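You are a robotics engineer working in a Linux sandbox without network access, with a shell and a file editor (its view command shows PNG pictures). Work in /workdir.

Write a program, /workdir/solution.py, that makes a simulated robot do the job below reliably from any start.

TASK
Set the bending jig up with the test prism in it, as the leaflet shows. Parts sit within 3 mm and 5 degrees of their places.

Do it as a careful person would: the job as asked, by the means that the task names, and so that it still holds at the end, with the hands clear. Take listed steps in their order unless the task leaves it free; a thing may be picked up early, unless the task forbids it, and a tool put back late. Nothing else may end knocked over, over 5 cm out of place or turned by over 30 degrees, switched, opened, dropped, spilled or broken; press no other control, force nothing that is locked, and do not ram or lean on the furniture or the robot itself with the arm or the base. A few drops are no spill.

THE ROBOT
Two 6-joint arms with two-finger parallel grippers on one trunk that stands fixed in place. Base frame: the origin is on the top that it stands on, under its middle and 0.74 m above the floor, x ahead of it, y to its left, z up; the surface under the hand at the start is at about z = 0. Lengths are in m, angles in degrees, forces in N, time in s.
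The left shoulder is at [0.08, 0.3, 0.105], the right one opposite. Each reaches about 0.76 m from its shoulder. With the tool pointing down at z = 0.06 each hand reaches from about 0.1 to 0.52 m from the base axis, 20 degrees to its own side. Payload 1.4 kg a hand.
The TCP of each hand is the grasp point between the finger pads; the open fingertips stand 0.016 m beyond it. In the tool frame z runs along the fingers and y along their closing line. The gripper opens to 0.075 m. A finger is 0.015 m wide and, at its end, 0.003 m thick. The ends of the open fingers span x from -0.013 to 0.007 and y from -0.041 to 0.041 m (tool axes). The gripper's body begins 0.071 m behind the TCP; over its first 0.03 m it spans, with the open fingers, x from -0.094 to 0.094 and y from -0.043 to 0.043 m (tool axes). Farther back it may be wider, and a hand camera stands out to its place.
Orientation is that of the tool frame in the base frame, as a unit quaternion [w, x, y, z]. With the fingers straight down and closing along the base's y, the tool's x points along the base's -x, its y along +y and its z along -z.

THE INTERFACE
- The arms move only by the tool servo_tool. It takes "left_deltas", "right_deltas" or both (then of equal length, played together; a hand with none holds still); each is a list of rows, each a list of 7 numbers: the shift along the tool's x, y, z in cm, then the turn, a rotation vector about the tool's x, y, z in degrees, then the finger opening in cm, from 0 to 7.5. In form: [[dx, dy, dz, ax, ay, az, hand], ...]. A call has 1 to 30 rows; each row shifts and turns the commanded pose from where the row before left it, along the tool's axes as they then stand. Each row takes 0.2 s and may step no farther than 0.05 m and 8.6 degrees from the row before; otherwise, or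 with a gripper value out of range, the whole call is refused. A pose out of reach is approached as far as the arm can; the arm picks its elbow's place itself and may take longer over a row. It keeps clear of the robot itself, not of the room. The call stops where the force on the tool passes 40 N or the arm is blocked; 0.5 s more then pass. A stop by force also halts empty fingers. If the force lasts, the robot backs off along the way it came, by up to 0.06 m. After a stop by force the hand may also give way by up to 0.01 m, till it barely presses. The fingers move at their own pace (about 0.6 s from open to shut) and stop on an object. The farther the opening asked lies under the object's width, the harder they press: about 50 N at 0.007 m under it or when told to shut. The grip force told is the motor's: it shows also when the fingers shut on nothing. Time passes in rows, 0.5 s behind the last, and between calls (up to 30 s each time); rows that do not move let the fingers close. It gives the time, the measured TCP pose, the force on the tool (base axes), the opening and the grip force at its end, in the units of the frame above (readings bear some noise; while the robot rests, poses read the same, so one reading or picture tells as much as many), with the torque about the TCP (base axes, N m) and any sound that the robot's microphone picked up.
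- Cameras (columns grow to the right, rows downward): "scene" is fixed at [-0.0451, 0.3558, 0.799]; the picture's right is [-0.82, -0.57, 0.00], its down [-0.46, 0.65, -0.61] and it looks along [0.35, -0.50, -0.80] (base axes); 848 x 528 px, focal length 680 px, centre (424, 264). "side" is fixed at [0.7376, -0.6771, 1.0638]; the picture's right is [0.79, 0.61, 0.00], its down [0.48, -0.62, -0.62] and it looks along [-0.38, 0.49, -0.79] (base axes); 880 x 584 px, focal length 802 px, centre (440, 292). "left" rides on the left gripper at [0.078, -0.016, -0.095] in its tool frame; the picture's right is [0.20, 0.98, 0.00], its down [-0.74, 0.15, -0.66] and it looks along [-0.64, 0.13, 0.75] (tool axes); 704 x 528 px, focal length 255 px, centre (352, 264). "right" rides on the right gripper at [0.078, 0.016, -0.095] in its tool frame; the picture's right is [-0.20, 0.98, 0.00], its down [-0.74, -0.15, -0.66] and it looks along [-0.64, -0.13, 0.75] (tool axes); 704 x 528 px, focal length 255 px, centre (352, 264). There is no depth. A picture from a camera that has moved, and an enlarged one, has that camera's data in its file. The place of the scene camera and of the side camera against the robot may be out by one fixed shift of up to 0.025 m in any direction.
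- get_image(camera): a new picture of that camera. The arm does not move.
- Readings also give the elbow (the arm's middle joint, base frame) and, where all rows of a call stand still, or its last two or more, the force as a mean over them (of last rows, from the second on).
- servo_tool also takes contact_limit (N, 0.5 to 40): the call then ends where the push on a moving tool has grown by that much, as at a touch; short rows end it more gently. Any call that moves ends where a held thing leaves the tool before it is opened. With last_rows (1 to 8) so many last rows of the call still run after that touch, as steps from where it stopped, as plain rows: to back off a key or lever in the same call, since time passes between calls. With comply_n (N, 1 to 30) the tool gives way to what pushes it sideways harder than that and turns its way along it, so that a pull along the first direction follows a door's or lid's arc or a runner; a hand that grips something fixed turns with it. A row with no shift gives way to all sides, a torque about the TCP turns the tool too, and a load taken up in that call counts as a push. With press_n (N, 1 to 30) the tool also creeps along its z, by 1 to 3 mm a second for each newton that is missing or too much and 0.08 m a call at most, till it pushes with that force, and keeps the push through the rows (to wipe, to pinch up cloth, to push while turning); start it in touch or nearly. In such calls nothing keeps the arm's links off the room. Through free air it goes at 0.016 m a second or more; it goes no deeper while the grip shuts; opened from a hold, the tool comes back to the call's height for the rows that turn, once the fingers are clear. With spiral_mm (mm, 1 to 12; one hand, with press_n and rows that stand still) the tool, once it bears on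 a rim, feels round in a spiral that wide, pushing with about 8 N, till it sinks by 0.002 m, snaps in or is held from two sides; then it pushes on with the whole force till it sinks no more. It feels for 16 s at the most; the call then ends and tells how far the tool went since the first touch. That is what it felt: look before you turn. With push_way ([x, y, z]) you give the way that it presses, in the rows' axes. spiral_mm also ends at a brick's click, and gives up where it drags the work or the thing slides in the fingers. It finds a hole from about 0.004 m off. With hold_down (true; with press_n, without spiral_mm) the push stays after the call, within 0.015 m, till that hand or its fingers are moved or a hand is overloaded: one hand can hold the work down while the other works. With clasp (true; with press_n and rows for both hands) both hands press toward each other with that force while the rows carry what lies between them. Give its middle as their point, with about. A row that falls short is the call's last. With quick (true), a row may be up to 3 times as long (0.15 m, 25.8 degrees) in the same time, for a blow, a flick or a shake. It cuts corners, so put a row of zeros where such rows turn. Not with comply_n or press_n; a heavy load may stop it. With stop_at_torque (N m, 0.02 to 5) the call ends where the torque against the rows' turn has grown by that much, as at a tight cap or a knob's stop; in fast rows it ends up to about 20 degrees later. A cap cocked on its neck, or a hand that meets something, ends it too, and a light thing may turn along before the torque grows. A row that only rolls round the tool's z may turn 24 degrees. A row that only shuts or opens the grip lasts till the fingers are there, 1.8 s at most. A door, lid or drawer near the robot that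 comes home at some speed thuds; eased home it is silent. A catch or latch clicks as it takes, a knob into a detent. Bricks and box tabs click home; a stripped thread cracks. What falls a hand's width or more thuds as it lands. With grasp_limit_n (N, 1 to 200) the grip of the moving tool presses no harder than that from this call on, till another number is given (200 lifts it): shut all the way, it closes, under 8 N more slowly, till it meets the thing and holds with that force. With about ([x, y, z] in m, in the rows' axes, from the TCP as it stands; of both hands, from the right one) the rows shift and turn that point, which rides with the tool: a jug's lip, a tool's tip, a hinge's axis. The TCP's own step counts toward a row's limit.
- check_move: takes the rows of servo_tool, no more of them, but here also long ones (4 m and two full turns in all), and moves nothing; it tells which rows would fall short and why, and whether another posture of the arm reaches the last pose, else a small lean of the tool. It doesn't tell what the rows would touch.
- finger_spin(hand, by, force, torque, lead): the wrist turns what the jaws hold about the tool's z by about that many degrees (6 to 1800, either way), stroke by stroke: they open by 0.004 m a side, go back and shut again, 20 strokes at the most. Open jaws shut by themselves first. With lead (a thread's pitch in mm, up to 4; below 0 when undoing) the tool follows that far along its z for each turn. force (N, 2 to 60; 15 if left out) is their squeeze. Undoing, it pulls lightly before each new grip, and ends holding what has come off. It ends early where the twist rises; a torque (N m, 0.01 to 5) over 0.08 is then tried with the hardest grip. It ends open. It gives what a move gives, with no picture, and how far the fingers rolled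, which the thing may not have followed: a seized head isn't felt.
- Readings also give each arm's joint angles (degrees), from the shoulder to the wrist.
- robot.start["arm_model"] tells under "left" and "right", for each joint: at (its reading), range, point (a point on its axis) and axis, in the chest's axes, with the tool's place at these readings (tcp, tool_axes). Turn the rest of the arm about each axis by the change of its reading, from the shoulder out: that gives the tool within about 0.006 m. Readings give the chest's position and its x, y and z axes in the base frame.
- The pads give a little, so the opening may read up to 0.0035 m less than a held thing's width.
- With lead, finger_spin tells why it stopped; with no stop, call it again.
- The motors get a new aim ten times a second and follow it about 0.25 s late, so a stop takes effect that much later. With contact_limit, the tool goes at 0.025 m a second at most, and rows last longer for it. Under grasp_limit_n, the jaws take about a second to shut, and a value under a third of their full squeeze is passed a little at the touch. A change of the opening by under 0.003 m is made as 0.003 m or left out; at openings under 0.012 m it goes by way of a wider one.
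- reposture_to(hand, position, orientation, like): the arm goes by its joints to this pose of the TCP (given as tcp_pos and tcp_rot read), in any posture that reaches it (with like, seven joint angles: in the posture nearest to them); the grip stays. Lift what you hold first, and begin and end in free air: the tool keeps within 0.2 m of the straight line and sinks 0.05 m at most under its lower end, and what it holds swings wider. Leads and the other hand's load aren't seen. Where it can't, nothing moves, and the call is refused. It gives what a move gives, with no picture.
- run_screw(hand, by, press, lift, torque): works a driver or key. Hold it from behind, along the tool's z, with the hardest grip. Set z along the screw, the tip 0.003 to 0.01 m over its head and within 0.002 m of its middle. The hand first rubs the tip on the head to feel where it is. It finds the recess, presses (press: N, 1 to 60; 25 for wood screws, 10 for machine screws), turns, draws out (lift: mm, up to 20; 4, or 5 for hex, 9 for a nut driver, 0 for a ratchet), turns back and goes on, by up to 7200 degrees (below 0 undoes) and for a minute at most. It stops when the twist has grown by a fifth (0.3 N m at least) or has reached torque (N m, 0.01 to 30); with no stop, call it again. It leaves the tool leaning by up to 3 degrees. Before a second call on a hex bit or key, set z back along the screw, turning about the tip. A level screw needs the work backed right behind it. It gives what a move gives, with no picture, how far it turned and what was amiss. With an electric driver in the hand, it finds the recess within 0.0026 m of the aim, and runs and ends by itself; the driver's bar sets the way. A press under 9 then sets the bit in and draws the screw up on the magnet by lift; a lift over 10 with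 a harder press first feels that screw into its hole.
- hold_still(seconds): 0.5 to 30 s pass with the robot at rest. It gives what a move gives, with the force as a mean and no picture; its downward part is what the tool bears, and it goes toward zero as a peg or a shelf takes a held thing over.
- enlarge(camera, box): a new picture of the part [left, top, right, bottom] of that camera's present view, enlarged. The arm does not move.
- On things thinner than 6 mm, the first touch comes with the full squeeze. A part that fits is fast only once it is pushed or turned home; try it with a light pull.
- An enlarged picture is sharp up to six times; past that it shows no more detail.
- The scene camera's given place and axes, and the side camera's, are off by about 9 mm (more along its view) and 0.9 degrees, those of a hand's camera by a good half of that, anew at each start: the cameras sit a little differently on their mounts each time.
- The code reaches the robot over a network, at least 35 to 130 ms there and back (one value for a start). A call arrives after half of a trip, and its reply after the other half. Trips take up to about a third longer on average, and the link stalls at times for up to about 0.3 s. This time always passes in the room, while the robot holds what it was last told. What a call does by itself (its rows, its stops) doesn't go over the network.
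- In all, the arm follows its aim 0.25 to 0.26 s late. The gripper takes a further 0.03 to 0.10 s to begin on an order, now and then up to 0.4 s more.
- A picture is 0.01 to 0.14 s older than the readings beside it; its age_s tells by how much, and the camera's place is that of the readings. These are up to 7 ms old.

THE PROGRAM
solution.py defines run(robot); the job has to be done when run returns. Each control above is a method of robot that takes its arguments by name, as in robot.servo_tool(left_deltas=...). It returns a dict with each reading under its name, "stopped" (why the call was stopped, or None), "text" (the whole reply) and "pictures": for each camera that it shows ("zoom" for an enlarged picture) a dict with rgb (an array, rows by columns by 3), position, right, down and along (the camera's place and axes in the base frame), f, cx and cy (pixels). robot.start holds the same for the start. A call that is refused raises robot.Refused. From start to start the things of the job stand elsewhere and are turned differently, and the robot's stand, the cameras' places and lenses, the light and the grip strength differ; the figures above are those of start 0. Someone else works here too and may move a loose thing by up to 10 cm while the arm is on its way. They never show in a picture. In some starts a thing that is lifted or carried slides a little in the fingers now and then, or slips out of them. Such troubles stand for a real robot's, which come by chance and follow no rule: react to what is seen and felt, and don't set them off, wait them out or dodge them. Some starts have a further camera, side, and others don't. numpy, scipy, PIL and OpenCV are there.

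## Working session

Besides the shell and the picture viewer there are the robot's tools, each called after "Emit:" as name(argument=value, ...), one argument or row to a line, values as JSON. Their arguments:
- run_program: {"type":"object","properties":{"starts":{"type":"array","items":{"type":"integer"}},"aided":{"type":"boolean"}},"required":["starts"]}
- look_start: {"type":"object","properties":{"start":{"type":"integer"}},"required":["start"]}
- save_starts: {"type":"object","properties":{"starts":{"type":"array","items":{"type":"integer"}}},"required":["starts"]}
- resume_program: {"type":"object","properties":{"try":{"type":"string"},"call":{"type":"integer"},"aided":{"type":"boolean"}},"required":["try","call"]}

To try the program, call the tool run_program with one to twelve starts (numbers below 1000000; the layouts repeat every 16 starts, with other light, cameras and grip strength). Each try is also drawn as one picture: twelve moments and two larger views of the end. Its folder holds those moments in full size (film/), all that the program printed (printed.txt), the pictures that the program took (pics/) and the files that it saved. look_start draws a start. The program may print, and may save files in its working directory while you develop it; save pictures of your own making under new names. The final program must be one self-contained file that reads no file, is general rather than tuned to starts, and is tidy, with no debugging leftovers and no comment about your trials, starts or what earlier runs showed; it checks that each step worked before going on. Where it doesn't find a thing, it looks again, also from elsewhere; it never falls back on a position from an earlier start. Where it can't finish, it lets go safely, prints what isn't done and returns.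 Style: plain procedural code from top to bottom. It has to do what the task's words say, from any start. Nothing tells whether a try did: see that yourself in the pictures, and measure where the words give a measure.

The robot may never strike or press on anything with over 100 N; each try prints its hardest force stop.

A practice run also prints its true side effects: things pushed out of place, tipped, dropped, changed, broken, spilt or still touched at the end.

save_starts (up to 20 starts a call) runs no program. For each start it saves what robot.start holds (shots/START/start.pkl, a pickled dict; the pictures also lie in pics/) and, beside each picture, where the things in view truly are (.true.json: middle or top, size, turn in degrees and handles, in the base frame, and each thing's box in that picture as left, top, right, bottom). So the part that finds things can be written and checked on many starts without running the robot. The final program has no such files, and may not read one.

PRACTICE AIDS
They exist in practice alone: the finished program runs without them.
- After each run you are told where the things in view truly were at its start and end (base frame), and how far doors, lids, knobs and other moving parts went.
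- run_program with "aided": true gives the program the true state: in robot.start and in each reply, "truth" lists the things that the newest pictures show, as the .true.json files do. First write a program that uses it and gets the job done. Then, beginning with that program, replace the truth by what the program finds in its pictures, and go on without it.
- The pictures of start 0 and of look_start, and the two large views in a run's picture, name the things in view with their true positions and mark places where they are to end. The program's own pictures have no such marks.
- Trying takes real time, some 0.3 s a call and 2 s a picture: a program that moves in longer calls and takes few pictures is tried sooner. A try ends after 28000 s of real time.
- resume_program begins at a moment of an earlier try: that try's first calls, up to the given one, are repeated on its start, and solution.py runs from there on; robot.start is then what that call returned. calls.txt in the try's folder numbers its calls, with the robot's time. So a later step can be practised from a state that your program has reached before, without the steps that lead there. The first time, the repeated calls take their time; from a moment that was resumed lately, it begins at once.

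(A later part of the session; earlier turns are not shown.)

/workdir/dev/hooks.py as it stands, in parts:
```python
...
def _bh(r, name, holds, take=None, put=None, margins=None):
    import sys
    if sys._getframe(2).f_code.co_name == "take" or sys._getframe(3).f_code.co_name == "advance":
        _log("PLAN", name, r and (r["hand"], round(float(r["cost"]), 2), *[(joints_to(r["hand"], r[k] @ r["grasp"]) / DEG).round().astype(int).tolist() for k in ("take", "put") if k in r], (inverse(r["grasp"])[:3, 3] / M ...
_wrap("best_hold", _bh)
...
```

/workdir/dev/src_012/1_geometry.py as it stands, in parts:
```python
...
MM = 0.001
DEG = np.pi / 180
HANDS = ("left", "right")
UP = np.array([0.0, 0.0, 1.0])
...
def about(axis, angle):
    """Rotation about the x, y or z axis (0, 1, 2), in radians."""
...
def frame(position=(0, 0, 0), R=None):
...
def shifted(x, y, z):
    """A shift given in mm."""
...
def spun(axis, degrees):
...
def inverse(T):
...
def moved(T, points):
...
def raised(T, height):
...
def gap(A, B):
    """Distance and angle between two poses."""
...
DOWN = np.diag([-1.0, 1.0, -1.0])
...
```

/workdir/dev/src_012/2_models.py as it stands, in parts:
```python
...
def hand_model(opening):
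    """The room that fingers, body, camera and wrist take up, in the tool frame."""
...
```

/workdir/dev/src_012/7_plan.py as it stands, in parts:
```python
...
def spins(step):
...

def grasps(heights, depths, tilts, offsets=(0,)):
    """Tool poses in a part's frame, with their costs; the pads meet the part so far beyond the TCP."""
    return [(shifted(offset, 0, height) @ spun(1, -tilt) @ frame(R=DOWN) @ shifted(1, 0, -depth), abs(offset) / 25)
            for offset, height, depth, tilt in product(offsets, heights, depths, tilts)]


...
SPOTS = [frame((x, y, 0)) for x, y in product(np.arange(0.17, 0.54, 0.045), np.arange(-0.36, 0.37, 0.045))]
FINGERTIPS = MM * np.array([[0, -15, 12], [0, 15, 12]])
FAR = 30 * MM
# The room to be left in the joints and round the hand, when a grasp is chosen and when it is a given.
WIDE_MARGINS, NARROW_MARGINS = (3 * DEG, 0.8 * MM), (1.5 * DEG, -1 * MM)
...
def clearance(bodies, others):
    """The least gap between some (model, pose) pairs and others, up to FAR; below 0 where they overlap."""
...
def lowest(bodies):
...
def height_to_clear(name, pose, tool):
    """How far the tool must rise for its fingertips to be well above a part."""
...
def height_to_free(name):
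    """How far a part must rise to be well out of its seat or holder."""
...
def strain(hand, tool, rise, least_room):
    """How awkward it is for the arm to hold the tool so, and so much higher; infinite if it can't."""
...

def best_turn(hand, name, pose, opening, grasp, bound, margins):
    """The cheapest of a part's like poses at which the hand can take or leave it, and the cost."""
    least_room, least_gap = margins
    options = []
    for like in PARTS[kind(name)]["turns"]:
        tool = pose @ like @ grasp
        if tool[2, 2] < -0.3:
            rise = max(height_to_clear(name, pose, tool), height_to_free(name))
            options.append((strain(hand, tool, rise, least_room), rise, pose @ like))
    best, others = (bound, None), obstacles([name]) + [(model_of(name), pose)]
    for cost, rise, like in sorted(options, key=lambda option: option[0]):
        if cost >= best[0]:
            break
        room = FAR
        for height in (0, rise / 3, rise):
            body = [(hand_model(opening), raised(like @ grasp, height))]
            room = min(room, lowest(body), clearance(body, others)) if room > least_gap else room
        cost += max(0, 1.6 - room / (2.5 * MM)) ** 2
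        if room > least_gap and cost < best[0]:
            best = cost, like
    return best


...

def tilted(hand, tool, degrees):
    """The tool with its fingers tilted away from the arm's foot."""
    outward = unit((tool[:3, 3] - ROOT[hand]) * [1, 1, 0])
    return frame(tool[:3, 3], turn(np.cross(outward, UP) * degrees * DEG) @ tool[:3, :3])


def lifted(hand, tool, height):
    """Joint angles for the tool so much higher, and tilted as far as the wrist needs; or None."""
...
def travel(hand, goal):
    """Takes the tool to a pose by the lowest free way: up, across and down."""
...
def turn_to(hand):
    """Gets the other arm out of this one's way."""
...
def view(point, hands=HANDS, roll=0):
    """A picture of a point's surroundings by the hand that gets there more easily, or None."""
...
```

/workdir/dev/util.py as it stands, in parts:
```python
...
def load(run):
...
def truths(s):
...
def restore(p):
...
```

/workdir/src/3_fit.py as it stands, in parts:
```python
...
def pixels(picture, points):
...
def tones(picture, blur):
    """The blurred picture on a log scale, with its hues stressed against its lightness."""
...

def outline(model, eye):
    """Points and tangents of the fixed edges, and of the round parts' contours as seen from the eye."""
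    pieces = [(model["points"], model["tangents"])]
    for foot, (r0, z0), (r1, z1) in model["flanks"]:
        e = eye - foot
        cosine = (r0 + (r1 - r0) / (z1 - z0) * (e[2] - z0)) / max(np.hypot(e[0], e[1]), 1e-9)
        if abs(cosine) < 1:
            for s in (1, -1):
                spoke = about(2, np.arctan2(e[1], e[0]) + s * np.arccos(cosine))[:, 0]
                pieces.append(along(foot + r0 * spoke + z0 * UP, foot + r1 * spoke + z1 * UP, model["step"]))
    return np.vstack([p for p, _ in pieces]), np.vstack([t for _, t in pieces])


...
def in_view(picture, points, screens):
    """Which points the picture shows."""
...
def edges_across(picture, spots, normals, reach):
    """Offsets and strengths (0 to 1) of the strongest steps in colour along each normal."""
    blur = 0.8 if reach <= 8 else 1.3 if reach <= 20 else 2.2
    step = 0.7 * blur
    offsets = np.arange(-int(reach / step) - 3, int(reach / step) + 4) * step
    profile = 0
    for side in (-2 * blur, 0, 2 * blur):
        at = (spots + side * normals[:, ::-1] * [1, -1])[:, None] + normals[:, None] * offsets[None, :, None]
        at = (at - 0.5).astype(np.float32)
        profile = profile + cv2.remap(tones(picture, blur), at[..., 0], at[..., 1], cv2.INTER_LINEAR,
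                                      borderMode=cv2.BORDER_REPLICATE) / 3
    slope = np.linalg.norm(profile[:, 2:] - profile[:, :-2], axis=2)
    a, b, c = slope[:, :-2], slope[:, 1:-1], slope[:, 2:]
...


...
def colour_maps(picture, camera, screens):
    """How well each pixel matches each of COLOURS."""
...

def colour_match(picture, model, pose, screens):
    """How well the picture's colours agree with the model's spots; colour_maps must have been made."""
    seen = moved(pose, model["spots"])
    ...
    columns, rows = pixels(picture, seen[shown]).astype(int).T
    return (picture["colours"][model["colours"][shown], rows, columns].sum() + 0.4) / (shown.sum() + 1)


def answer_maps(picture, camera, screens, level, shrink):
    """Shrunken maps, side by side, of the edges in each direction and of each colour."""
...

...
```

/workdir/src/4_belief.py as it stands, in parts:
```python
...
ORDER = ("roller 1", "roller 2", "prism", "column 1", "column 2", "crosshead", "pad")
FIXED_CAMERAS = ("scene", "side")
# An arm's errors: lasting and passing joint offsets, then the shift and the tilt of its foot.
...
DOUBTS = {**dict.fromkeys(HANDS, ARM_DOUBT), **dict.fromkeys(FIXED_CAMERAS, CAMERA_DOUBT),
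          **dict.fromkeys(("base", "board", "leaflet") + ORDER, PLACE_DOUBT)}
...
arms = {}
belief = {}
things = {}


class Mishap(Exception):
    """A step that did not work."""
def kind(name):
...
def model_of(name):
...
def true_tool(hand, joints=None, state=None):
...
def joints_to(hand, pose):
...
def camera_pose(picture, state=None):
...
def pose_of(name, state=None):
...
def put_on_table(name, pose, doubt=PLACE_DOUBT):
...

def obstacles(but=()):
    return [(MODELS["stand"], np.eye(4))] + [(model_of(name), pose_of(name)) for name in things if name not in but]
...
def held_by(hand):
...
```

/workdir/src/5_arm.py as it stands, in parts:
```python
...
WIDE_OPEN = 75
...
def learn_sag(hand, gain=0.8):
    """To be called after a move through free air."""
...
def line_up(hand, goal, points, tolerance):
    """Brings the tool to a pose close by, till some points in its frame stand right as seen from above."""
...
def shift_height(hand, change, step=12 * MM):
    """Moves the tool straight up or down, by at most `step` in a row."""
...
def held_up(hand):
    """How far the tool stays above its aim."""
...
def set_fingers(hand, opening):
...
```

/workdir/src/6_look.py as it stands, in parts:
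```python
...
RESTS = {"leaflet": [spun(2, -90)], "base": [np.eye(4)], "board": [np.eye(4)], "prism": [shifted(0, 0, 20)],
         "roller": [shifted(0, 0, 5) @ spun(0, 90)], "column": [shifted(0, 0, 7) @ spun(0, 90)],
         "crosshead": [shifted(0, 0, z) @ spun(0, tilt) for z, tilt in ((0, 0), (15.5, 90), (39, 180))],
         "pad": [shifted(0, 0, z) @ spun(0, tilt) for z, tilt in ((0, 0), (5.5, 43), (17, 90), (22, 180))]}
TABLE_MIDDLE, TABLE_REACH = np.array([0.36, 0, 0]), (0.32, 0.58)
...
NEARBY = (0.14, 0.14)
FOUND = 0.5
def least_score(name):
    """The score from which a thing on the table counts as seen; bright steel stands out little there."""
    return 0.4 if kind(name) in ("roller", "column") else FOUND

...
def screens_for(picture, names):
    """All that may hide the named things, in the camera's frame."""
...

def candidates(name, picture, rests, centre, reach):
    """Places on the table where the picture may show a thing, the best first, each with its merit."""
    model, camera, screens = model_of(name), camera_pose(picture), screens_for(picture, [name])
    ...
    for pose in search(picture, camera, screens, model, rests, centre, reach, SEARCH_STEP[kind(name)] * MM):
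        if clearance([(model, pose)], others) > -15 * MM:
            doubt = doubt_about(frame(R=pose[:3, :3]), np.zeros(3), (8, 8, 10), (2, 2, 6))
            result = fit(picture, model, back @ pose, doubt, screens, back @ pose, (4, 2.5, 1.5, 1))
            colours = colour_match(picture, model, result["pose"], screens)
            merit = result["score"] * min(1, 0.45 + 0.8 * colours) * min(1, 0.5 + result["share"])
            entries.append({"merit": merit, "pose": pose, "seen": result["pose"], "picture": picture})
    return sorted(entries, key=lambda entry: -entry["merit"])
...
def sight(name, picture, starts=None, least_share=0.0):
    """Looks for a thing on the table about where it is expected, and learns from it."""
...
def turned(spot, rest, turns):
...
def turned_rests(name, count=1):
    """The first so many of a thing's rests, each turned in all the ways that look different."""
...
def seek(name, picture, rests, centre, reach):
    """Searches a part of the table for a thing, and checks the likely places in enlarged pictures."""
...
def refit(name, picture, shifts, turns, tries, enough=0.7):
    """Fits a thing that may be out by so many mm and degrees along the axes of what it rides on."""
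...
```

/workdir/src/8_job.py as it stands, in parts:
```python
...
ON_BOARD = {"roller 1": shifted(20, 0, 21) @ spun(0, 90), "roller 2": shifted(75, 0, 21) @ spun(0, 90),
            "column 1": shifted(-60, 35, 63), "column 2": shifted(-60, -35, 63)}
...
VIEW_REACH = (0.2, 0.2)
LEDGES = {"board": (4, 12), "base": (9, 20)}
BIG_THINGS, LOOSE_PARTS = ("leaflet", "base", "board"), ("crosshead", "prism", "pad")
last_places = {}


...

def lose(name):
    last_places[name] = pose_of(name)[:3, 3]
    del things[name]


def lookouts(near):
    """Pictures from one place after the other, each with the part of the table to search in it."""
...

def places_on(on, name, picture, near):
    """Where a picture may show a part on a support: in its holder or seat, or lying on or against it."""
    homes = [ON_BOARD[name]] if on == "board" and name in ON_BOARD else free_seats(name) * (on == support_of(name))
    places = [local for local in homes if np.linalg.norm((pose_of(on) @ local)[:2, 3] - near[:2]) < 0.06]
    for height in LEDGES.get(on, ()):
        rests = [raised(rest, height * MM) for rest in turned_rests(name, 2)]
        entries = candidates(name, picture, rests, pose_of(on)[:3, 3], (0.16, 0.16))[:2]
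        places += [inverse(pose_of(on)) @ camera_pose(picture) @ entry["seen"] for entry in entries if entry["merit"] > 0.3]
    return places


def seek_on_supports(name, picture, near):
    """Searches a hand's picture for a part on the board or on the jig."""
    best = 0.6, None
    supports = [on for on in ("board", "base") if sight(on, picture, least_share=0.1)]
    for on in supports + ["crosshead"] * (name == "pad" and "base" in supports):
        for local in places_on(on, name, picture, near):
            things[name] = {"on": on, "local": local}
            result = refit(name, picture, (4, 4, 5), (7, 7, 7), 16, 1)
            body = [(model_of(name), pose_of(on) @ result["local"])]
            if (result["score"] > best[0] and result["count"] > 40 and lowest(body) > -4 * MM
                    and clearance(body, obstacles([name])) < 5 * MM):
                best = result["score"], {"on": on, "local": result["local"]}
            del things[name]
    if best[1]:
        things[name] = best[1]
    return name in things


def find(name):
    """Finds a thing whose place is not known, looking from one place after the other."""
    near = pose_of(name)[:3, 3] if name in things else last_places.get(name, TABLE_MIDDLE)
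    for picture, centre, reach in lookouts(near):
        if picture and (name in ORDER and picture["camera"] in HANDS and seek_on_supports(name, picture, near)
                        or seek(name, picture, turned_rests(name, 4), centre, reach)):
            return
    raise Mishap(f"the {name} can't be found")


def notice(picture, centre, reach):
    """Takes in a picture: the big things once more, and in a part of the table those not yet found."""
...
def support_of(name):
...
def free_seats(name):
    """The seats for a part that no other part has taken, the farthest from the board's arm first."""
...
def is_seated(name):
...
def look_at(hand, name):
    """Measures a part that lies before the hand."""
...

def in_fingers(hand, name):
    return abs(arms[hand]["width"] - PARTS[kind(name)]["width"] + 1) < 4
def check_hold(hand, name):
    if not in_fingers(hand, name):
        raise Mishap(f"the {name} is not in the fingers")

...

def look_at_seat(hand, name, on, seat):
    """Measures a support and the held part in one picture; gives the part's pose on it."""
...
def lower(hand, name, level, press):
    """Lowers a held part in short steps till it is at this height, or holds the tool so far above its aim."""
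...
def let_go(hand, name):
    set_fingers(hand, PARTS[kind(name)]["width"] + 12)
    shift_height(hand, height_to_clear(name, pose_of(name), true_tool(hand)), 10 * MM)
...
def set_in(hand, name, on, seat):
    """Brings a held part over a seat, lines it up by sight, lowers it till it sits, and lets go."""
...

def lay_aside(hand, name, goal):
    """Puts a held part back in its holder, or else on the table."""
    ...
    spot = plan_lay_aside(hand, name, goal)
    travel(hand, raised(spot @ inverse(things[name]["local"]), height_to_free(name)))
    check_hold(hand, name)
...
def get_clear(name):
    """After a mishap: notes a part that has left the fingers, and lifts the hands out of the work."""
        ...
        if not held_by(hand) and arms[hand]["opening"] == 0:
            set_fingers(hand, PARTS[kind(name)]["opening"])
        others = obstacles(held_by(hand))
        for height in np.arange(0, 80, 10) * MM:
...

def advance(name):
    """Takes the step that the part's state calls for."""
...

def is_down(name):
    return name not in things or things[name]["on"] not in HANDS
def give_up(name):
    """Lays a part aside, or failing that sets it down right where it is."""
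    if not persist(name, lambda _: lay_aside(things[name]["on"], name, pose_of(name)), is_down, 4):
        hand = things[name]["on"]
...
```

```bash
cd /workdir; cat > /tmp/t2.py <<'E'
exec(open('/workdir/dev/util.py').read())
import time
def rod_look(picture, model, pose, screens):
    eye = inverse(pose)[:3, 3]
    radius, half = model["high"][0], model["high"][2]
    spokes = np.array([about(2, np.arctan2(eye[1], eye[0]) + a * DEG)[:, 0] for a in range(-54, 55, 18)])
    lean = radius * abs(eye[2]) / np.hypot(eye[0], eye[1])
    ends = [s * (half + 2 * MM + 2 * lean * (s * eye[2] > half)) for s in (1, -1)]
    heights = np.array([*np.linspace(-0.85, 0.85, 14) * half, *ends])
    seen = moved(pose, (radius * spokes + heights[:, None, None] * UP).reshape(-1, 3))
    shown = in_view(picture, seen, screens).reshape(len(heights), -1).mean(1) > 0.7
    at = (pixels(picture, seen) - 0.5).astype(np.float32).reshape(len(heights), -1, 2)
    rows = cv2.remap(tones(picture, 0.8), at[..., 0], at[..., 1], cv2.INTER_LINEAR, borderMode=cv2.BORDER_REPLICATE)
    body = rows[:-2][shown[:-2]]
    if len(body) < 5: return 0,0,0,0
    rough = np.sqrt((np.diff(body, axis=0) ** 2).mean((1, 2))).mean()
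    rough2 = np.sqrt(((body - body.mean(0)) ** 2).mean())
    across = body.mean(0).std(0).mean()
    steps = [np.sqrt(((rows[-2] - rows[-3]) ** 2).mean()), np.sqrt(((rows[-1] - rows[0]) ** 2).mean())]
    return across, rough, rough2, min(steps)
if __name__=='__main__':
  for r,c,tr in (('013_start1',52,(422,-301,27)),('013_start2',44,(483,-360,13)),('013_start5',50,(275,-341,13)),('013_start10',43,(456,-381,21))):
    P,_=load(r); p=restore([p for p in P if p['state']['call']>=c][0]); name='roller 1'
    print(r, sight('board',p))
    cam=camera_pose(p); scr=screens_for(p,[name]); m=model_of(name)
    for h in (8,19):
        t=time.time()
        E=candidates(name,p,turned_rests(name,1),pose_of('board')[:3,3]+h*MM*UP,(0.12,0.12))
        for e in E:
            things[name]={'on':'board','local':inverse(pose_of('board'))@cam@e['seen']}
            q=refit(name,p,(4,4,5),(7,7,7),16,1); del things[name]
            print(h,f"{e['merit']:.2f}/{q['score']:.2f}/{q['share']:.2f} {(q['local'][:3,3]/MM).round().astype(int).tolist()}",np.round(rod_look(p,m,q['pose'],scr),2))
E
python3 /tmp/t2.py
```

```text
013_start1 True
8 0.52/0.79/0.34 [17, 7, 10] [0 0 0 0]
8 0.48/0.48/0.96 [92, -31, 17] [0.02 0.01 0.01 0.01]
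8 0.38/0.40/0.97 [93, 17, 16] [0.02 0.01 0.02 0.02]
8 0.24/0.32/1.00 [67, -57, 13] [0.1  0.03 0.1  0.07]
19 0.47/0.48/1.00 [83, -33, 30] [0.02 0.01 0.01 0.01]
19 0.46/0.64/1.00 [13, -6, 25] [0.3  0.02 0.03 0.38]
19 0.43/0.45/1.00 [82, 1, 31] [0.03 0.02 0.03 0.02]
19 0.37/0.42/1.00 [16, -32, 24] [0.17 0.09 0.23 0.04]
013_start2 True
8 0.78/0.80/0.84 [62, -4, 11] [0.22 0.05 0.07 0.19]
8 0.77/0.80/0.86 [62, -4, 11] [0.22 0.05 0.07 0.19]
8 0.52/0.54/0.75 [-16, 42, 19] [0.01 0.02 0.03 0.19]
8 0.43/0.42/0.82 [-18, 53, 22] [0.03 0.01 0.02 0.24]
19 0.76/0.79/0.94 [62, -5, 13] [0.22 0.05 0.08 0.19]
19 0.72/0.78/0.94 [62, -5, 13] [0.22 0.05 0.08 0.19]
19 0.47/0.51/1.00 [84, -35, 32] [0.02 0.01 0.03 0.01]
19 0.43/0.50/1.00 [85, -34, 30] [0.02 0.01 0.03 0.01]
013_start5 True
8 0.62/0.63/0.85 [-44, 0, 13] [0.39 0.05 0.09 0.53]
8 0.49/0.53/0.97 [93, -29, 15] [0.02 0.02 0.03 0.01]
8 0.43/0.51/0.94 [-44, -29, 13] [0.2  0.11 0.26 0.04]
8 0.34/0.43/0.97 [91, 16, 19] [0.02 0.01 0.01 0.02]
19 0.57/0.61/0.88 [-44, -2, 16] [0.4  0.05 0.09 0.54]
19 0.51/0.55/1.00 [83, -31, 31] [0.02 0.02 0.04 0.02]
19 0.48/0.50/1.00 [82, 4, 32] [0.02 0.02 0.02 0.03]
19 0.43/0.44/1.00 [17, 2, 26] [0.17 0.09 0.17 0.02]
013_start10 True
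8 0.48/0.49/0.97 [92, -30, 18] [0.02 0.01 0.02 0.01]
8 0.43/0.42/0.97 [94, 17, 15] [0.02 0.01 0.01 0.01]
8 0.35/0.79/0.35 [-127, 1, 14] [0 0 0 0]
8 0.27/0.42/0.98 [68, -57, 12] [0.1  0.01 0.02 0.03]
19 0.66/0.66/0.89 [20, -9, 20] [0.31 0.02 0.06 0.34]
19 0.46/0.49/1.00 [85, -32, 30] [0.02 0.01 0.03 0.01]
19 0.34/0.38/1.00 [23, -31, 22] [0.13 0.14 0.23 0.11]
19 0.30/0.42/0.97 [88, 10, 25] [0.02 0.01 0.02 0.01]
```

```bash
cd /workdir; cat > dev/ed.py <<'E'
def sub(f,a,b,n=1):
    f='/workdir/src/'+f if not f.startswith('/') else f
    s=open(f).read(); assert s.count(a)>=1,(f,a); assert n==0 or s.count(a)==n,(f,a,s.count(a)); open(f,'w').write(s.replace(a,b))
def between(f,a,b,new):
    f='/workdir/src/'+f
    s=open(f).read(); i=s.index(a); j=s.index(b,i+1) if b else len(s); open(f,'w').write(s[:i]+new+s[j:])
E
python3 - <<'E'
exec(open('/workdir/dev/ed.py').read())
sub('3_fit.py','''def answer_maps(''','''def gloss_match(picture, model, pose, screens):
    """How much a rod's place looks like one (0 to 1): shaded across, even along, and ending at both ends."""
    eye, (radius, _, half) = inverse(pose)[:3, 3], model["high"]
    spokes = np.array([about(2, np.arctan2(eye[1], eye[0]) + angle * DEG)[:, 0] for angle in range(-54, 55, 18)])
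    face = 2 * radius * abs(eye[2]) / np.hypot(eye[0], eye[1])
    below, above = [s * (half + 2 * MM + face * (s * eye[2] > half)) for s in (-1, 1)]
    heights = np.array([below, *np.linspace(-0.85, 0.85, 14) * half, above])
    seen = moved(pose, radius * spokes + heights[:, None, None] * UP)
    shown = in_view(picture, seen[1:-1].reshape(-1, 3), screens).reshape(14, -1).mean(1) > 0.7
    if shown.sum() < 6:
        return 0.0
    rows = sampled(picture, 0.8, pixels(picture, seen))
    body = rows[1:-1][shown]
    contrast = min(body.mean(0).std(0).mean(), *np.sqrt(((rows[[0, -1]] - rows[[1, -2]]) ** 2).mean((1, 2))))
    return contrast / (contrast + body.std(0).mean() + 0.03)


def answer_maps(''')
sub('3_fit.py','''        at = (at - 0.5).astype(np.float32)
        profile = profile + cv2.remap(tones(picture, blur), at[..., 0], at[..., 1], cv2.INTER_LINEAR,
                                      borderMode=cv2.BORDER_REPLICATE) / 3
''','''        profile = profile + sampled(picture, blur, at) / 3
''')
sub('3_fit.py','''def outline(''','''def sampled(picture, blur, spots):
    at = (spots - 0.5).astype(np.float32)
    return cv2.remap(tones(picture, blur), at[..., 0], at[..., 1], cv2.INTER_LINEAR, borderMode=cv2.BORDER_REPLICATE)


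def outline(''')
sub('3_fit.py','''def colour_match(picture, model, pose, screens):
    """How well the picture's colours agree with the model's spots; colour_maps must have been made."""''','''def colour_match(picture, camera, model, pose, screens):
    """How well the picture's colours agree with the model's spots."""''')
sub('3_fit.py','''(picture["colours"][model["colours"][shown], rows, columns].sum()''','''(colour_maps(picture, camera, screens)[model["colours"][shown], rows, columns].sum()''')
sub('4_belief.py','''FIXED_CAMERAS =''','''RODS = ("roller", "column")
FIXED_CAMERAS =''')
sub('6_look.py','''kind(name) in ("roller", "column") else''','''kind(name) in RODS else''')
sub('6_look.py','''def candidates(''','''def merit_of(name, picture, result, screens):
    """How surely a fit shows the thing: by its edges, its surface and the share of it that is in view."""
    if kind(name) in RODS:
        surface = 1.7 * gloss_match(picture, model_of(name), result["pose"], screens)
    else:
        surface = 0.45 + 0.8 * colour_match(picture, camera_pose(picture), model_of(name), result["pose"], screens)
    return result["score"] * min(1, surface) * min(1, 0.5 + result["share"])


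def is_ruled_out(name, pose):
    return sum(np.linalg.norm(pose[:3, 3] - place) < 15 * MM for place in last_places.get(name, [])) > 1


def candidates(''')
sub('6_look.py','''"""Places on the table where the picture may show''','''"""Places at the centre's height where the picture may show''')
sub('6_look.py','''        if clearance([(model, pose)], others) > -15 * MM:''','''        if clearance([(model, pose)], others) > -15 * MM and not is_ruled_out(name, pose):''')
sub('6_look.py','''            colours = colour_match(picture, model, result["pose"], screens)
            merit = result["score"] * min(1, 0.45 + 0.8 * colours) * min(1, 0.5 + result["share"])
''','''            merit = merit_of(name, picture, result, screens)
''')
sub('4_belief.py','''things = {}
''','''things = {}
last_places = {}
''')
sub('4_belief.py','''def obstacles(''','''def lose(name):
    last_places.setdefault(name, []).append(pose_of(name)[:3, 3])
    del things[name]


def obstacles(''')
sub('8_job.py','''last_places = {}
''','')
sub('8_job.py','''def lose(name):
    last_places[name] = pose_of(name)[:3, 3]
    del things[name]


''','')
E
grep -n "last_places" src/*.py dev/hooks.py
```

```text
src/4_belief.py:21:last_places = {}
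src/4_belief.py:111:    last_places.setdefault(name, []).append(pose_of(name)[:3, 3])
src/6_look.py:115:    return sum(np.linalg.norm(pose[:3, 3] - place) < 15 * MM for place in last_places.get(name, [])) > 1
src/8_job.py:65:    near = pose_of(name)[:3, 3] if name in things else last_places.get(name, TABLE_MIDDLE)
dev/hooks.py:56:_wrap("lose", lambda r, name: _log("LOST", name, (last_places[name] / MM).round()))
```

```bash
cd /workdir; python3 - <<'E'
exec(open('/workdir/dev/ed.py').read())
between('7_plan.py','def grasps(','SPOTS = ','''def grasps(width, opening, heights, depths, tilts, offsets=(0,), cost=0, roll=0):
    """Tool poses in a part's frame, with the width gripped, the opening to come with, and a cost.

    The pads meet the part at a height and an offset from its origin, so far (depth) beyond the TCP.
    """
    return [{"width": width, "opening": opening, "cost": cost + abs(offset) / 25,
             "grasp": shifted(offset, 0, height) @ spun(1, -tilt) @ frame(R=DOWN) @ spun(2, roll) @ shifted(1, 0, -depth)}
            for offset, height, depth, tilt in product(offsets, heights, depths, tilts)]


# The later grasps of the rods are for those that lie on a flat, or close beside something.
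GRASPS = {"roller": grasps(10, 24, (0, 5), (10.5, 12.5), range(70, 141, 10))
          + grasps(10, 18, (-10, 0, 10), (13,), range(70, 121, 10), cost=2)
          + grasps(64, 75, (0,), (12.5,), (90,), cost=3, roll=90),
          "column": grasps(14, 40, (24, 36), (9, 12), range(0, 71, 10))
          + grasps(14, 28, (10, 24, 38), (13.5,), range(50, 111, 10), cost=1),
          "prism": grasps(40, 64, (-2,), (9,), range(-30, 41, 5)),
          "crosshead": grasps(31, 56, (21,), (9,), range(-30, 46, 5), (0, 24)),
          "pad": grasps(34, 58, (15,), (9,), range(-50, 71, 10))}
ROD_TURNS = [flip @ spin for flip in (np.eye(4), spun(0, 180)) for spin in spins(10)]
# For each kind of part, in mm: the slack allowed in taking it, how far above its seat it comes free and is
# safely guided, and how far the soft arm may aim below it to press it home. Then its main axis, and the
# turns that leave it as it is.
PARTS = {"roller": {"slack": 2, "entry": 18, "guided": 7, "press": 7, "axis": 2, "turns": ROD_TURNS},
         "column": {"slack": 4, "entry": 22, "guided": 6, "press": 7, "axis": 2, "turns": ROD_TURNS},
         "prism": {"slack": 5, "entry": 12, "guided": 4, "press": 7, "axis": 0,
                   "turns": [spun(0, roll) @ spin for roll in range(0, 360, 90) for spin in spins(180)]},
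         "crosshead": {"slack": 4, "entry": 48, "guided": 7, "press": 6, "axis": 0, "turns": spins(180)},
         "pad": {"slack": 2.5, "entry": 9, "guided": 6, "press": 3.5, "axis": 2, "turns": spins(10)}}
''')
sub('7_plan.py','''FINGERTIPS = MM * np.array([[0, -15, 12], [0, 15, 12]])
''','')
between('7_plan.py','def best_turn(','def tilted(','''def release_opening(width):
    return min(width + 12, WIDE_OPEN)


def best_turn(name, pose, hold, opening, bound, margins):
    """The cheapest of a part's like poses at which it can be taken or left with this hold, and the cost."""
    least_room, least_gap = margins
    options = []
    for like in PARTS[kind(name)]["turns"]:
        tool = pose @ like @ hold["grasp"]
        if tool[2, 2] < -0.3:
            rise = max(height_to_clear(name, pose, tool), height_to_free(name))
            options.append((strain(hold["hand"], tool, rise, least_room), rise, pose @ like))
    best, others = (bound, None), obstacles([name])
    for cost, rise, like in sorted(options, key=lambda option: option[0]):
        if cost >= best[0]:
            break
        room, tool = FAR, like @ hold["grasp"]
        for height in (0, rise / 3, rise):
            body = [(hand_model(opening), raised(tool, height))]
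            room = min(room, lowest(body), clearance(body, others + [(model_of(name), pose)])) if room > least_gap else room
        cost += max(0, 1.6 - room / (2.5 * MM)) ** 2
        if room > least_gap and cost < best[0] and clearance([(hand_model(hold["width"]), tool)], others) > least_gap / 2:
            best = cost, like
    return best


def all_holds(name):
    return [{**grasp, "hand": hand} for grasp in GRASPS[kind(name)] for hand in HANDS]


def best_hold(name, holds, take=None, put=None, margins=WIDE_MARGINS):
    """The cheapest of some holds to take a part at one pose and put it at another, or None."""
    best = {"cost": 14.0}
    for hold in holds:
        plan = dict(hold)
        for step, pose, opening in (("put", put, release_opening(hold["width"])), ("take", take, hold["opening"])):
            if pose is not None:
                more, plan[step] = best_turn(name, pose, hold, opening, best["cost"] - plan["cost"], margins)
                if plan[step] is None:
                    break
                plan["cost"] += more
        else:
            best = plan
    return best if "hand" in best else None


def plan_take(name, goals):
    """How to take a part, if possible so that the same hold brings it to one of the goals; or None."""
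    for goal, margins in [*product([*goals, None], [WIDE_MARGINS]), (None, NARROW_MARGINS)]:
        plan = best_hold(name, all_holds(name), pose_of(name), goal, margins)
        if plan:
            return plan
    return None


def plan_put(hand, name, goal):
    """How the hand can put a part at a goal, as it holds it now, or None."""
    hold = {"hand": hand, "grasp": inverse(things[name]["local"]), "width": arms[hand]["grip"], "opening": 0, "cost": 0}
    return best_hold(name, [hold], put=goal, margins=NARROW_MARGINS)


def plan_lay_aside(hand, name, goals):
    """Where on the table to leave a held part, if possible so that a hand can take it on to one of the goals."""
    onward = [(goal, [hold for hold in all_holds(name) if best_hold(name, [hold], put=goal)]) for goal in goals]
    others, near = obstacles([name]), np.mean([pose[:3, 3] for pose in (pose_of(name), *goals[:1])], 0)
    options = []
    for spot in sorted(SPOTS, key=lambda spot: np.linalg.norm(spot[:3, 3] - near)):
        for pose in turned(spot, RESTS[kind(name)][0], range(0, 180, 30)):
            plan = clearance([(model_of(name), pose)], others) > 25 * MM and plan_put(hand, name, pose)
            if plan:
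                sequels = filter(None, (best_hold(name, holds, pose, goal) for goal, holds in onward))
                options.append((plan["cost"] + next(sequels, {"cost": 100 * len(goals)})["cost"], plan["put"]))
        if any(cost < 2 + len(options) / 15 for cost, _ in options):
            break
    if not options:
        raise Mishap(f"there is no free spot for the {name}")
    return min(options, key=lambda option: option[0])[1]


''')
between('8_job.py','def places_on(','def notice(','''def places_on(on, name, picture, near):
    """Where a picture may show a part on a support: in its holder or seat, or lying on or against it."""
    homes = [ON_BOARD[name]] if on == "board" and name in ON_BOARD else free_seats(name) * (on == support_of(name))
    places = [local for local in homes if np.linalg.norm((pose_of(on) @ local)[:2, 3] - near[:2]) < 0.06]
    for height in LEDGES.get(on, ()):
        entries = candidates(name, picture, turned_rests(name, 2), pose_of(on)[:3, 3] + height * MM * UP, NEARBY)
        places += [inverse(pose_of(on)) @ camera_pose(picture) @ entry["seen"] for entry in entries[:2] if entry["merit"] > 0.2]
    return places


def seek_on_supports(name, picture, near):
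    """Searches a hand's picture for a part on the board or on the jig."""
    best = FOUND, None
    supports = [on for on in ("board", "base") if sight(on, picture, least_share=0.1)]
    for on in supports + ["crosshead"] * (name == "pad" and "base" in supports):
        for local in places_on(on, name, picture, near):
            things[name] = {"on": on, "local": local}
            result = refit(name, picture, (4, 4, 5), (7, 7, 7), 16, 1)
            body = [(model_of(name), pose_of(on) @ result["local"])]
            merit = merit_of(name, picture, result, screens_for(picture, [name]))
            if merit > best[0] and lowest(body) > -4 * MM and clearance(body, obstacles([name])) < 5 * MM:
                best = merit, {"on": on, "local": result["local"]}
            del things[name]
    if best[1]:
        things[name] = best[1]
    return name in things


def find(name):
    """Finds a thing whose place is not known, looking from one place after the other."""
    places = [TABLE_MIDDLE] + [place for place in last_places.get(name, []) if not is_ruled_out(name, place)]
    near = pose_of(name)[:3, 3] if name in things else places[-1]
    for picture, centre, reach in lookouts(near):
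        if picture and (name in ORDER and picture["camera"] in HANDS and seek_on_supports(name, picture, near)
                        or seek(name, picture, turned_rests(name, 4), centre, reach)):
            return
    last_places[name] = [near]
    raise Mishap(f"the {name} can't be found")


''')
sub('6_look.py','''def is_ruled_out(name, pose):
    return sum(np.linalg.norm(pose[:3, 3] - place) < 15 * MM for place in last_places.get(name, [])) > 1''','''def is_ruled_out(name, place):
    """Whether a part has been given up twice at this place since it was last in a hand."""
    return sum(np.linalg.norm(place - other) < 15 * MM for other in last_places.get(name, [])) > 1''')
sub('6_look.py','is_ruled_out(name, pose):','is_ruled_out(name, pose[:3, 3]):')
sub('8_job.py','LEDGES = {"board": (4, 12), "base": (9, 20)}','LEDGES = {"board": (8, 19), "base": (18, 32, 48)}')
between('8_job.py','def in_fingers(','def look_at_seat(','''def in_fingers(hand):
    return abs(arms[hand]["width"] - arms[hand]["grip"] + 1) < 4


def check_hold(hand, name):
    if not in_fingers(hand):
        raise Mishap(f"the {name} is not in the fingers")


def take(name, goals):
    """Grips a part, if possible so that the hand can bring it to one of the goals, and lifts it clear."""
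    plan = plan_take(name, goals)
    if not plan:
        lose(name)
        raise Mishap(f"no hand can take the {name} where it seems to lie")
    hand, planned = plan["hand"], plan["take"] @ plan["grasp"]
    grasp, rise = inverse(pose_of(name)) @ planned, height_to_clear(name, pose_of(name), planned)
    slack = min(PARTS[kind(name)]["slack"], (plan["opening"] - plan["width"]) / 2.8) * MM
    tips = MM * np.array([[0, side * max(15, plan["width"] / 2), 12] for side in (1, -1)])

    def tool_by_sight():
        look_at(hand, name)
        distance, angle = gap(pose_of(name) @ grasp, planned)
        if distance > 20 * MM or angle > 10 * DEG:
            raise Mishap(f"the {name} lies elsewhere than thought")
        return pose_of(name) @ grasp

    turn_to(hand)
    arms[hand].update(opening=plan["opening"], grip=plan["width"])
    travel(hand, true_tool(hand, lifted(hand, planned, rise + 10 * MM)))
    tool = tool_by_sight()
    if is_seated(name):
        return
    for leeway in (1, 1.15, 1.3):
        line_up(hand, raised(tool, rise), tips, 0.55 * slack)
        shift_height(hand, tool[2, 3] - true_tool(hand)[2, 3] + 0.4 * slack)
        tool = tool_by_sight()
        for _ in range(3):
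            if 0.5 * slack < true_tool(hand)[2, 3] - tool[2, 3] and held_up(hand) < 9 * MM:
                shift_height(hand, tool[2, 3] - true_tool(hand)[2, 3])
        if np.abs(moved(inverse(tool) @ true_tool(hand), tips) - tips).max() < leeway * slack:
            break
        shift_height(hand, rise)
    else:
        raise Mishap(f"the fingers don't get to the {name}")
    offset = (inverse(true_tool(hand)) @ tool)[:3, 3] * [1, 0, 1]
    set_fingers(hand, 0)
    things[name] = {"on": hand, "local": frame(offset) @ inverse(plan["grasp"]), "misses": 0}
    check_hold(hand, name)
    last_places[name] = []
    shift_height(hand, height_to_free(name), 8 * MM)
    learn_sag(hand)
    check_hold(hand, name)


''')
sub('8_job.py','set_fingers(hand, PARTS[kind(name)]["width"] + 12)','set_fingers(hand, release_opening(arms[hand]["grip"]))')
between('8_job.py','def lay_aside(','    travel(hand, raised(spot','''def lay_aside(hand, name, goals):
    """Puts a held part back in its holder if that is among the goals, or else on the table."""
    plan = len(goals) > 1 and plan_put(hand, name, goals[1])
    if plan:
        set_in(hand, name, "board", inverse(pose_of("board")) @ plan["put"])
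        return
    spot = plan_lay_aside(hand, name, goals)
''')
sub('8_job.py','''not in_fingers(hand, name):
            lose''','''not in_fingers(hand):
            lose''')
sub('8_job.py','''            set_fingers(hand, PARTS[kind(name)]["opening"])
        others''','''            set_fingers(hand, release_opening(max(arms[hand]["grip"], round(arms[hand]["width"]))))
        others''')
between('8_job.py','def advance(','def is_down(','''def goals_of(name):
    """A part's seat, and then its holder if it has one from which a hand can bring it to that seat."""
    seat = pose_of(support_of(name)) @ free_seats(name)[0]
    holders = [pose_of("board") @ ON_BOARD[name]] if name in ON_BOARD else []
    return [seat] + [holder for holder in holders if best_hold(name, all_holds(name), holder, seat)]


def advance(name):
    """Takes the step that the part's state calls for."""
    on = support_of(name)
    if name not in things:
        find(name)
    elif is_seated(name):
        things[name]["fitted"] = True
    elif things[name]["on"] in HANDS:
        hand = things[name]["on"]
        plan = things[name]["misses"] < 3 and plan_put(hand, name, pose_of(on) @ free_seats(name)[0])
        things[name]["misses"] += 1
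        if plan:
            set_in(hand, name, on, inverse(pose_of(on)) @ plan["put"])
        else:
            lay_aside(hand, name, goals_of(name))
    else:
        take(name, goals_of(name))


def persist(name, step, done, patience):
    """Repeats a step of the work on a part till it is done or keeps failing alike; tells whether it is done."""
    mishaps = []
    for _ in range(patience):
        if done(name) or len(mishaps) > 4 and len(set(mishaps[-5:])) == 1:
            break
        try:
            if mishaps:
                get_clear(name)
            step(name)
            mishaps = []
        except Mishap as mishap:
            print(f"Trying again, as {mishap}.")
            mishaps.append(str(mishap))
    return done(name)


''')
sub('8_job.py','lay_aside(things[name]["on"], name, pose_of(name))','lay_aside(things[name]["on"], name, [])')
sub('8_job.py','''        set_fingers(hand, PARTS[kind(name)]["opening"])
        lose''','''        set_fingers(hand, release_opening(arms[hand]["grip"]))
        lose''')
sub('/workdir/dev/hooks.py','(last_places[name] / MM)','(last_places[name][-1] / MM)')
sub('/workdir/dev/hooks.py','co_name == "take" or','co_name == "plan_take" or')
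sub('/workdir/dev/hooks.py','(inverse(r["grasp"])[:3, 3] / MM).round().tolist()))','(inverse(r["grasp"])[:3, 3] / MM).round().tolist(), r["opening"]))')
E
cat dev/plan.py | head -40
```

```text
exec(open('/workdir/dev/util.py').read())
import time,sys
for s in map(int,sys.argv[1:]):
    T=truths(s); spreads=np.concatenate(list(DOUBTS.values())); belief.update(mean=0*spreads,doubt=np.diag(spreads**2)); things.clear()
    arms.update({h:{'joints':np.zeros(6)} for h in HANDS})
    for k in('base','board','prism','crosshead','pad','leaflet'):
        if k in T: put_on_table(k,T[k])
    things.update({n:{'on':'board','local':l} for n,l in ON_BOARD.items()})
    out=''; t=time.time()
    for name in ORDER:
        if name not in things: continue
        seat=free_seats(name)[0]; goal=pose_of('base')@seat
        r=best_hold(name,all_holds(name),pose_of(name),goal)
        tl=lambda k:np.arccos(-(r[k]@r['grasp'])[2,2])/DEG
        out+=f" {name[:2]} "
        if not r:
            r=best_hold(name,all_holds(name),pose_of(name))
            if r:
                arms[r['hand']]['joints']=joints_to(r['hand'],r['take']@r['grasp']); things[name]={'on':r['hand'],'local':inverse(r['grasp'])}
                spot=plan_lay_aside(r['hand'],name,goal); put_on_table(name,spot); out+=f"RELAY {r['hand'][0]} {(spot[:2,3]/MM).round()} "
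                r=best_hold(name,all_holds(name),pose_of(name),goal)
        out+=(f"{r['hand'][0]} {r['cost']:.1f} {tl('take'):.0f}/{tl('put'):.0f} |" if r else 'NONE |')
        things[name]={'on':'base','local':seat}
    print(s,out,f'{time.time()-t:.0f}s',flush=True)
```

```bash
cd /workdir; python3 - <<'E'
exec(open('/workdir/dev/ed.py').read())
between('8_job.py','def get_clear(','        others = obstacles(held_by(hand))','''def set_down(hand, name):
    """Lowers a part that is held in an unknown way till it rests, right where it is, and lets go."""
    if arms[hand]["width"] > 3:
        for _ in range(3):
            lower(hand, name, 0, 4 * MM)
    lose(name)
    set_fingers(hand, release_opening(max(arms[hand]["grip"], round(arms[hand]["width"]))))


def get_clear(name):
    """After a mishap: notes a part that has left its hold, and lifts the hands out of the work."""
    for hand in HANDS:
        if name in held_by(hand) and not in_fingers(hand):
            set_down(hand, name)
''')
between('8_job.py','        hand = things[name]["on"]\n        for _ in range(3):\n            lower(hand, name, 0, 7','def go_away','''        set_down(things[name]["on"], name)
        get_clear(name)


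''')
E
cat > dev/plan.py <<'E'
exec(open('/workdir/dev/util.py').read())
import time,sys
def setup(s):
    T=truths(s); spreads=np.concatenate(list(DOUBTS.values())); belief.update(mean=0*spreads,doubt=np.diag(spreads**2)); things.clear()
    arms.update({h:{'joints':np.zeros(6)} for h in HANDS})
    for k in('base','board','prism','crosshead','pad','leaflet'):
        if k in T: put_on_table(k,T[k])
    things.update({n:{'on':'board','local':l} for n,l in ON_BOARD.items()})
def route(name):
    out=''
    for k in range(4):
        goals=goals_of(name); r=plan_take(name,goals)
        if not r: return out+'NOTAKE'
        h=r['hand']; tl=lambda T:np.arccos(-T[2,2])/DEG
        arms[h].update(joints=joints_to(h,r['take']@r['grasp']),grip=r['width']); things[name]={'on':h,'local':inverse(r['grasp'])}
        out+=f"{h[0]}{r['opening']} {r['cost']:.1f} {tl(r['take']@r['grasp']):.0f}/"
        p=plan_put(h,name,goals[0])
        if p: return out+f"{tl(p['put']@p['grasp']):.0f}"
        p=len(goals)>1 and plan_put(h,name,goals[1])
        if p: things[name]={'on':'board','local':ON_BOARD[name]}; out+=f"{tl(p['put']@p['grasp']):.0f}H>"; continue
        try: spot=plan_lay_aside(h,name,goals)
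        except Mishap: return out+'NOSPOT'
        put_on_table(name,spot); out+='T>'
    return out+'LOOP'
if __name__=='__main__':
  mode=sys.argv[1]
  for s in map(int,sys.argv[2:]):
    setup(s); out=''; t=time.time(); rng=np.random.default_rng(s)
    for name in ORDER:
        if name not in things: continue
        seat=free_seats(name)[0]
        if mode=='plain': out+=f" {name[:2]} {route(name)} |"
        elif name==mode:
            for k in range(4):
                while True:
                    r=model_of(name)['high'][0]; x,y=rng.uniform(-130,130),rng.uniform(-80,80)
                    L=shifted(x,y,r/MM+8*(abs(x)<104 and abs(y)<60))@spun(2,rng.normal()*(15 if 'roller' in name else 90))@spun(0,90)
                    things[name]={'on':'board','local':L}
                    if 0<clearance([(model_of(name),pose_of(name))],obstacles([name])): break
                out+=f" [{x:.0f},{y:.0f}] {route(name)} |"
        things[name]={'on':support_of(name),'local':seat}
    print(s,out,f'{time.time()-t:.0f}s',flush=True)
E
nproc; export OMP_NUM_THREADS=1 OPENBLAS_NUM_THREADS=1; seq 0 15 | xargs -P 4 -n 4 python3 dev/plan.py plain | sort -n
```

```text
2
0  ro r24 0.1 0/0 | ro r24 0.0 0/0 | pr l64 0.2 5/5 | co r40 0.1 10/10 | co r40 0.1 10/10 | cr r56 2.6 45/45 | pa l58 0.6 20/20 | 6s
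1  ro r24 0.2 0/10 | ro r24 0.1 0/0 | pr l64 0.4 5/5 | co r40 0.5 20/20 | co r40 0.5 20/20 | cr l56 1.4 15/15 | pa l58 0.5 20/20 | 6s
2  ro r24 0.1 10/10 | ro r24 0.1 10/10 | pr l64 0.1 5/5 | co r40 0.7 20/20 | co r40 0.3 10/10 | cr l56 1.6 30/30 | pa l58 0.5 20/20 | 7s
3  ro r24 0.0 0/0 | ro r24 0.0 0/0 | pr l64 0.2 10/10 | co r40 0.5 20/20 | co r40 0.1 10/10 | cr l56 0.0 5/T>r56 1.8 35/35 | pa l58 0.5 20/20 | 7s
4  ro r24 0.0 0/T>l18 3.2 0/20 | ro r24 1.9 30/31 | pr l64 0.8 15/15 | co l40 2.7 40/40 | co r40 2.0 40/40 | cr l56 0.9 25/25 | pa l58 0.9 20/20 | 45s
5  ro r24 0.1 0/0 | ro r24 0.1 0/0 | pr r64 0.1 5/5 | co r40 0.1 10/10 | co r40 0.1 10/10 | cr l56 0.5 20/20 | pa l58 0.5 20/20 | 3s
6  ro r24 0.3 0/10 | ro r24 0.1 0/0 | pr l64 0.6 20/20 | co r40 0.6 20/20 | co r40 0.5 20/20 | cr l56 0.9 25/25 | pa l58 0.5 20/20 | 3s
7  ro r24 0.1 0/0 | ro r24 0.1 0/0 | pr l64 0.2 0/0 | co r40 0.1 10/10 | co r40 0.1 10/10 | cr l56 0.4 10/10 | pa l58 0.2 10/10 | 3s
8  ro r24 2.1 40/40 | ro r24 1.2 30/30 | pr l64 0.0 0/T>l64 0.2 10/10 | co l40 2.0 40/40 | co r40 1.1 30/30 | cr l56 0.0 0/T>r56 2.5 45/45 | pa l58 0.5 20/20 | 11s
9  ro r24 0.0 0/0 | ro r24 0.1 10/0 | pr l64 0.4 15/15 | co r40 0.5 20/20 | co r40 0.1 10/10 | cr l56 1.5 30/30 | pa l58 0.5 20/20 | 6s
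10  ro r24 0.2 0/10 | ro r24 0.2 10/0 | pr r64 0.3 15/15 | co r40 0.5 20/20 | co r40 0.2 10/10 | cr l56 1.6 35/35 | pa l58 1.1 30/30 | 6s
11  ro r24 0.2 10/10 | ro r24 0.1 0/10 | pr l64 0.2 0/0 | co r40 1.1 30/30 | co r40 0.4 10/10 | cr l56 2.5 20/20 | pa l58 0.1 10/10 | 6s
12  ro r24 0.2 10/10 | ro r24 0.1 10/10 | pr l64 1.9 25/25 | co r40 1.1 20/20 | co r40 0.5 20/20 | cr l56 0.6 15/15 | pa r58 0.3 10/10 | 8s
13  ro r24 0.0 0/0 | ro r24 0.0 0/0 | pr l64 0.0 0/0 | co r40 0.5 20/20 | co r40 0.1 10/10 | cr r56 0.3 15/15 | pa l58 0.1 10/10 | 6s
14  ro r24 0.3 0/10 | ro r24 0.2 0/0 | pr l64 0.4 5/5 | co r40 0.5 20/20 | co r40 0.5 20/20 | cr l56 1.9 35/35 | pa l58 0.5 20/20 | 8s
15  ro r24 0.2 10/10 | ro r24 0.1 0/10 | pr l64 0.1 0/0 | co r40 0.5 20/20 | co r40 0.1 10/10 | cr l56 0.0 5/T>r56 2.1 40/40 | pa l58 0.1 10/10 | 7s
```

```bash
cd /workdir; export OMP_NUM_THREADS=1 OPENBLAS_NUM_THREADS=1; seq 0 11 | timeout 270 xargs -P 4 -n 3 python3 dev/plan.py "roller 1" | sort -n;  seq 0 11 | timeout 280 xargs -P 4 -n 3 python3 dev/plan.py "column 1" | sort -n
```

```text
0  [-126,50] r24 1.0 0/0 | [113,51] r75 4.6 0/20H>r24 0.1 0/0 | [-84,58] r18 5.2 22/10 | [-98,27] r18 4.1 22/10H>r24 0.1 0/0 | 21s
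1  [117,-30] r18 4.0 0/10 | [-123,41] NOTAKE | [-12,-59] r24 2.2 22/20 | [120,36] r18 2.8 0/10 | 26s
2  [41,10] r18 3.1 0/10 | [-18,27] r18 5.8 14/10 | [-28,-50] r75 5.2 30/20H>r24 0.1 10/10 | [91,23] r75 4.5 0/20H>r24 0.1 10/10 | 29s
3  [-5,-54] r24 0.7 0/0 | [-100,-17] r24 1.3 22/20 | [-18,14] r75 4.9 30/20H>r24 0.0 0/0 | [119,-35] r18 3.6 0/0 | 18s
4  [-18,46] r75 4.9 30/T>l18 3.7 0/20 | [-84,17] r75 5.7 30/T>l18 3.7 0/20 | [115,27] r75 4.3 0/T>l18 3.7 0/20 | [-1,-1] r18 2.4 0/T>l18 3.7 0/20 | 124s
5  [130,24] r24 1.0 0/0 | [47,59] r24 0.7 0/0 | [103,60] r24 0.2 10/0 | [-16,-47] r18 3.8 10/0 | 4s
6  [45,-27] r18 2.7 0/10 | [-128,77] r24 1.3 0/10 | [91,-11] r18 5.9 10/10 | [-98,-50] r18 3.0 20/10 | 25s
7  [-129,51] r24 1.0 0/0 | [-8,-32] r75 5.1 30/20H>r24 0.1 0/0 | [-88,18] r75 5.1 30/20H>r24 0.1 0/0 | [-1,-40] r18 2.6 0/0 | 26s
8  [-16,-20] NOTAKE | [-5,-41] r24 1.7 20/20H>r24 2.1 40/40 | [-82,-49] l75 5.4 40/T>r24 1.1 0/0H>r24 2.1 40/40 | [-20,-39] r75 5.2 30/20H>r24 2.1 40/40 | 57s
9  [96,-34] r75 5.1 10/10H>r24 0.0 0/0 | [-16,-2] NOTAKE | [-129,53] r24 2.0 0/0 | [-34,17] r75 4.8 30/10H>r24 0.0 0/0 | 28s
10  [119,-47] r75 4.1 0/T>r24 1.1 0/10 | [-91,2] NOTAKE | [49,55] r18 3.6 10/10 | [119,52] r18 5.4 20/20 | 51s
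11  [-97,-0] NOTAKE | [-123,-56] r18 3.1 0/20 | [-112,-59] l18 3.8 10/10 | [42,-36] r18 3.1 0/20 | 23s
0  [113,51] r40 3.7 20/70 | [-84,58] r40 2.9 31/60 | [-98,27] r28 5.2 20/70 | [125,30] r28 5.5 41/50 | 10s
1  [-57,-2] r40 3.5 30/60 | [-100,20] r40 3.1 31/60 | [37,56] r28 4.9 20/70 | [3,40] r28 5.3 22/70 | 10s
2  [-42,4] r28 6.2 22/70 | [-104,-74] r40 4.1 20/70 | [-85,-51] NOTAKE | [121,-44] r28 1.1 0/T>r40 3.0 40/50 | 53s
3  [-5,-54] r28 4.3 36/60 | [51,-33] r28 1.0 0/T>r40 3.0 40/50 | [102,14] r28 1.1 10/T>r40 3.0 40/50 | [71,-75] r28 5.3 41/50 | 89s
4  [-1,-1] r28 4.6 14/T>r40 3.0 40/50 | [119,-24] r28 1.2 0/T>r40 3.1 40/50 | [-80,-6] r40 4.2 22/70 | [100,-19] r28 6.0 20/70 | 48s
5  [103,60] r28 1.0 0/T>r40 3.0 40/50 | [2,1] r28 5.2 22/70 | [115,79] r40 3.1 40/50 | [80,-56] r40 3.4 22/70 | 25s
6  [95,-58] r40 2.9 31/60 | [101,-7] r28 1.0 0/T>r40 3.1 40/50 | [122,-36] r28 1.0 0/T>r40 3.0 40/50 | [-36,-30] l28 4.2 44/70 | 97s
7  [-129,51] r40 3.9 20/70 | [-8,-32] r28 1.7 10/T>r40 3.0 40/50 | [-1,-40] r28 1.1 10/T>r40 3.0 40/50 | [-34,-79] r40 3.2 40/50 | 48s
8  [-5,-41] r40 3.0 30/60 | [-126,-51] r40 3.0 40/50 | [-10,35] r40 2.8 40/50 | [-117,73] r28 3.9 40/50 | 4s
9  [-34,17] NOTAKE | [76,-49] r40 2.7 40/50 | [78,-45] r40 3.7 28/70 | [-116,-60] r40 3.2 40/50 | 11s
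10  [-91,2] r28 1.3 22/T>r40 3.0 40/50 | [20,41] r40 4.2 20/70 | [-90,-40] r40 3.4 20/70 | [-94,-40] r40 3.4 41/50 | 48s
11  [-97,-0] r28 1.2 14/T>l40 3.1 40/50 | [103,-11] r40 2.9 31/60 | [45,-48] r40 2.7 40/50 | [51,-26] r28 4.9 20/70 | 46s
```

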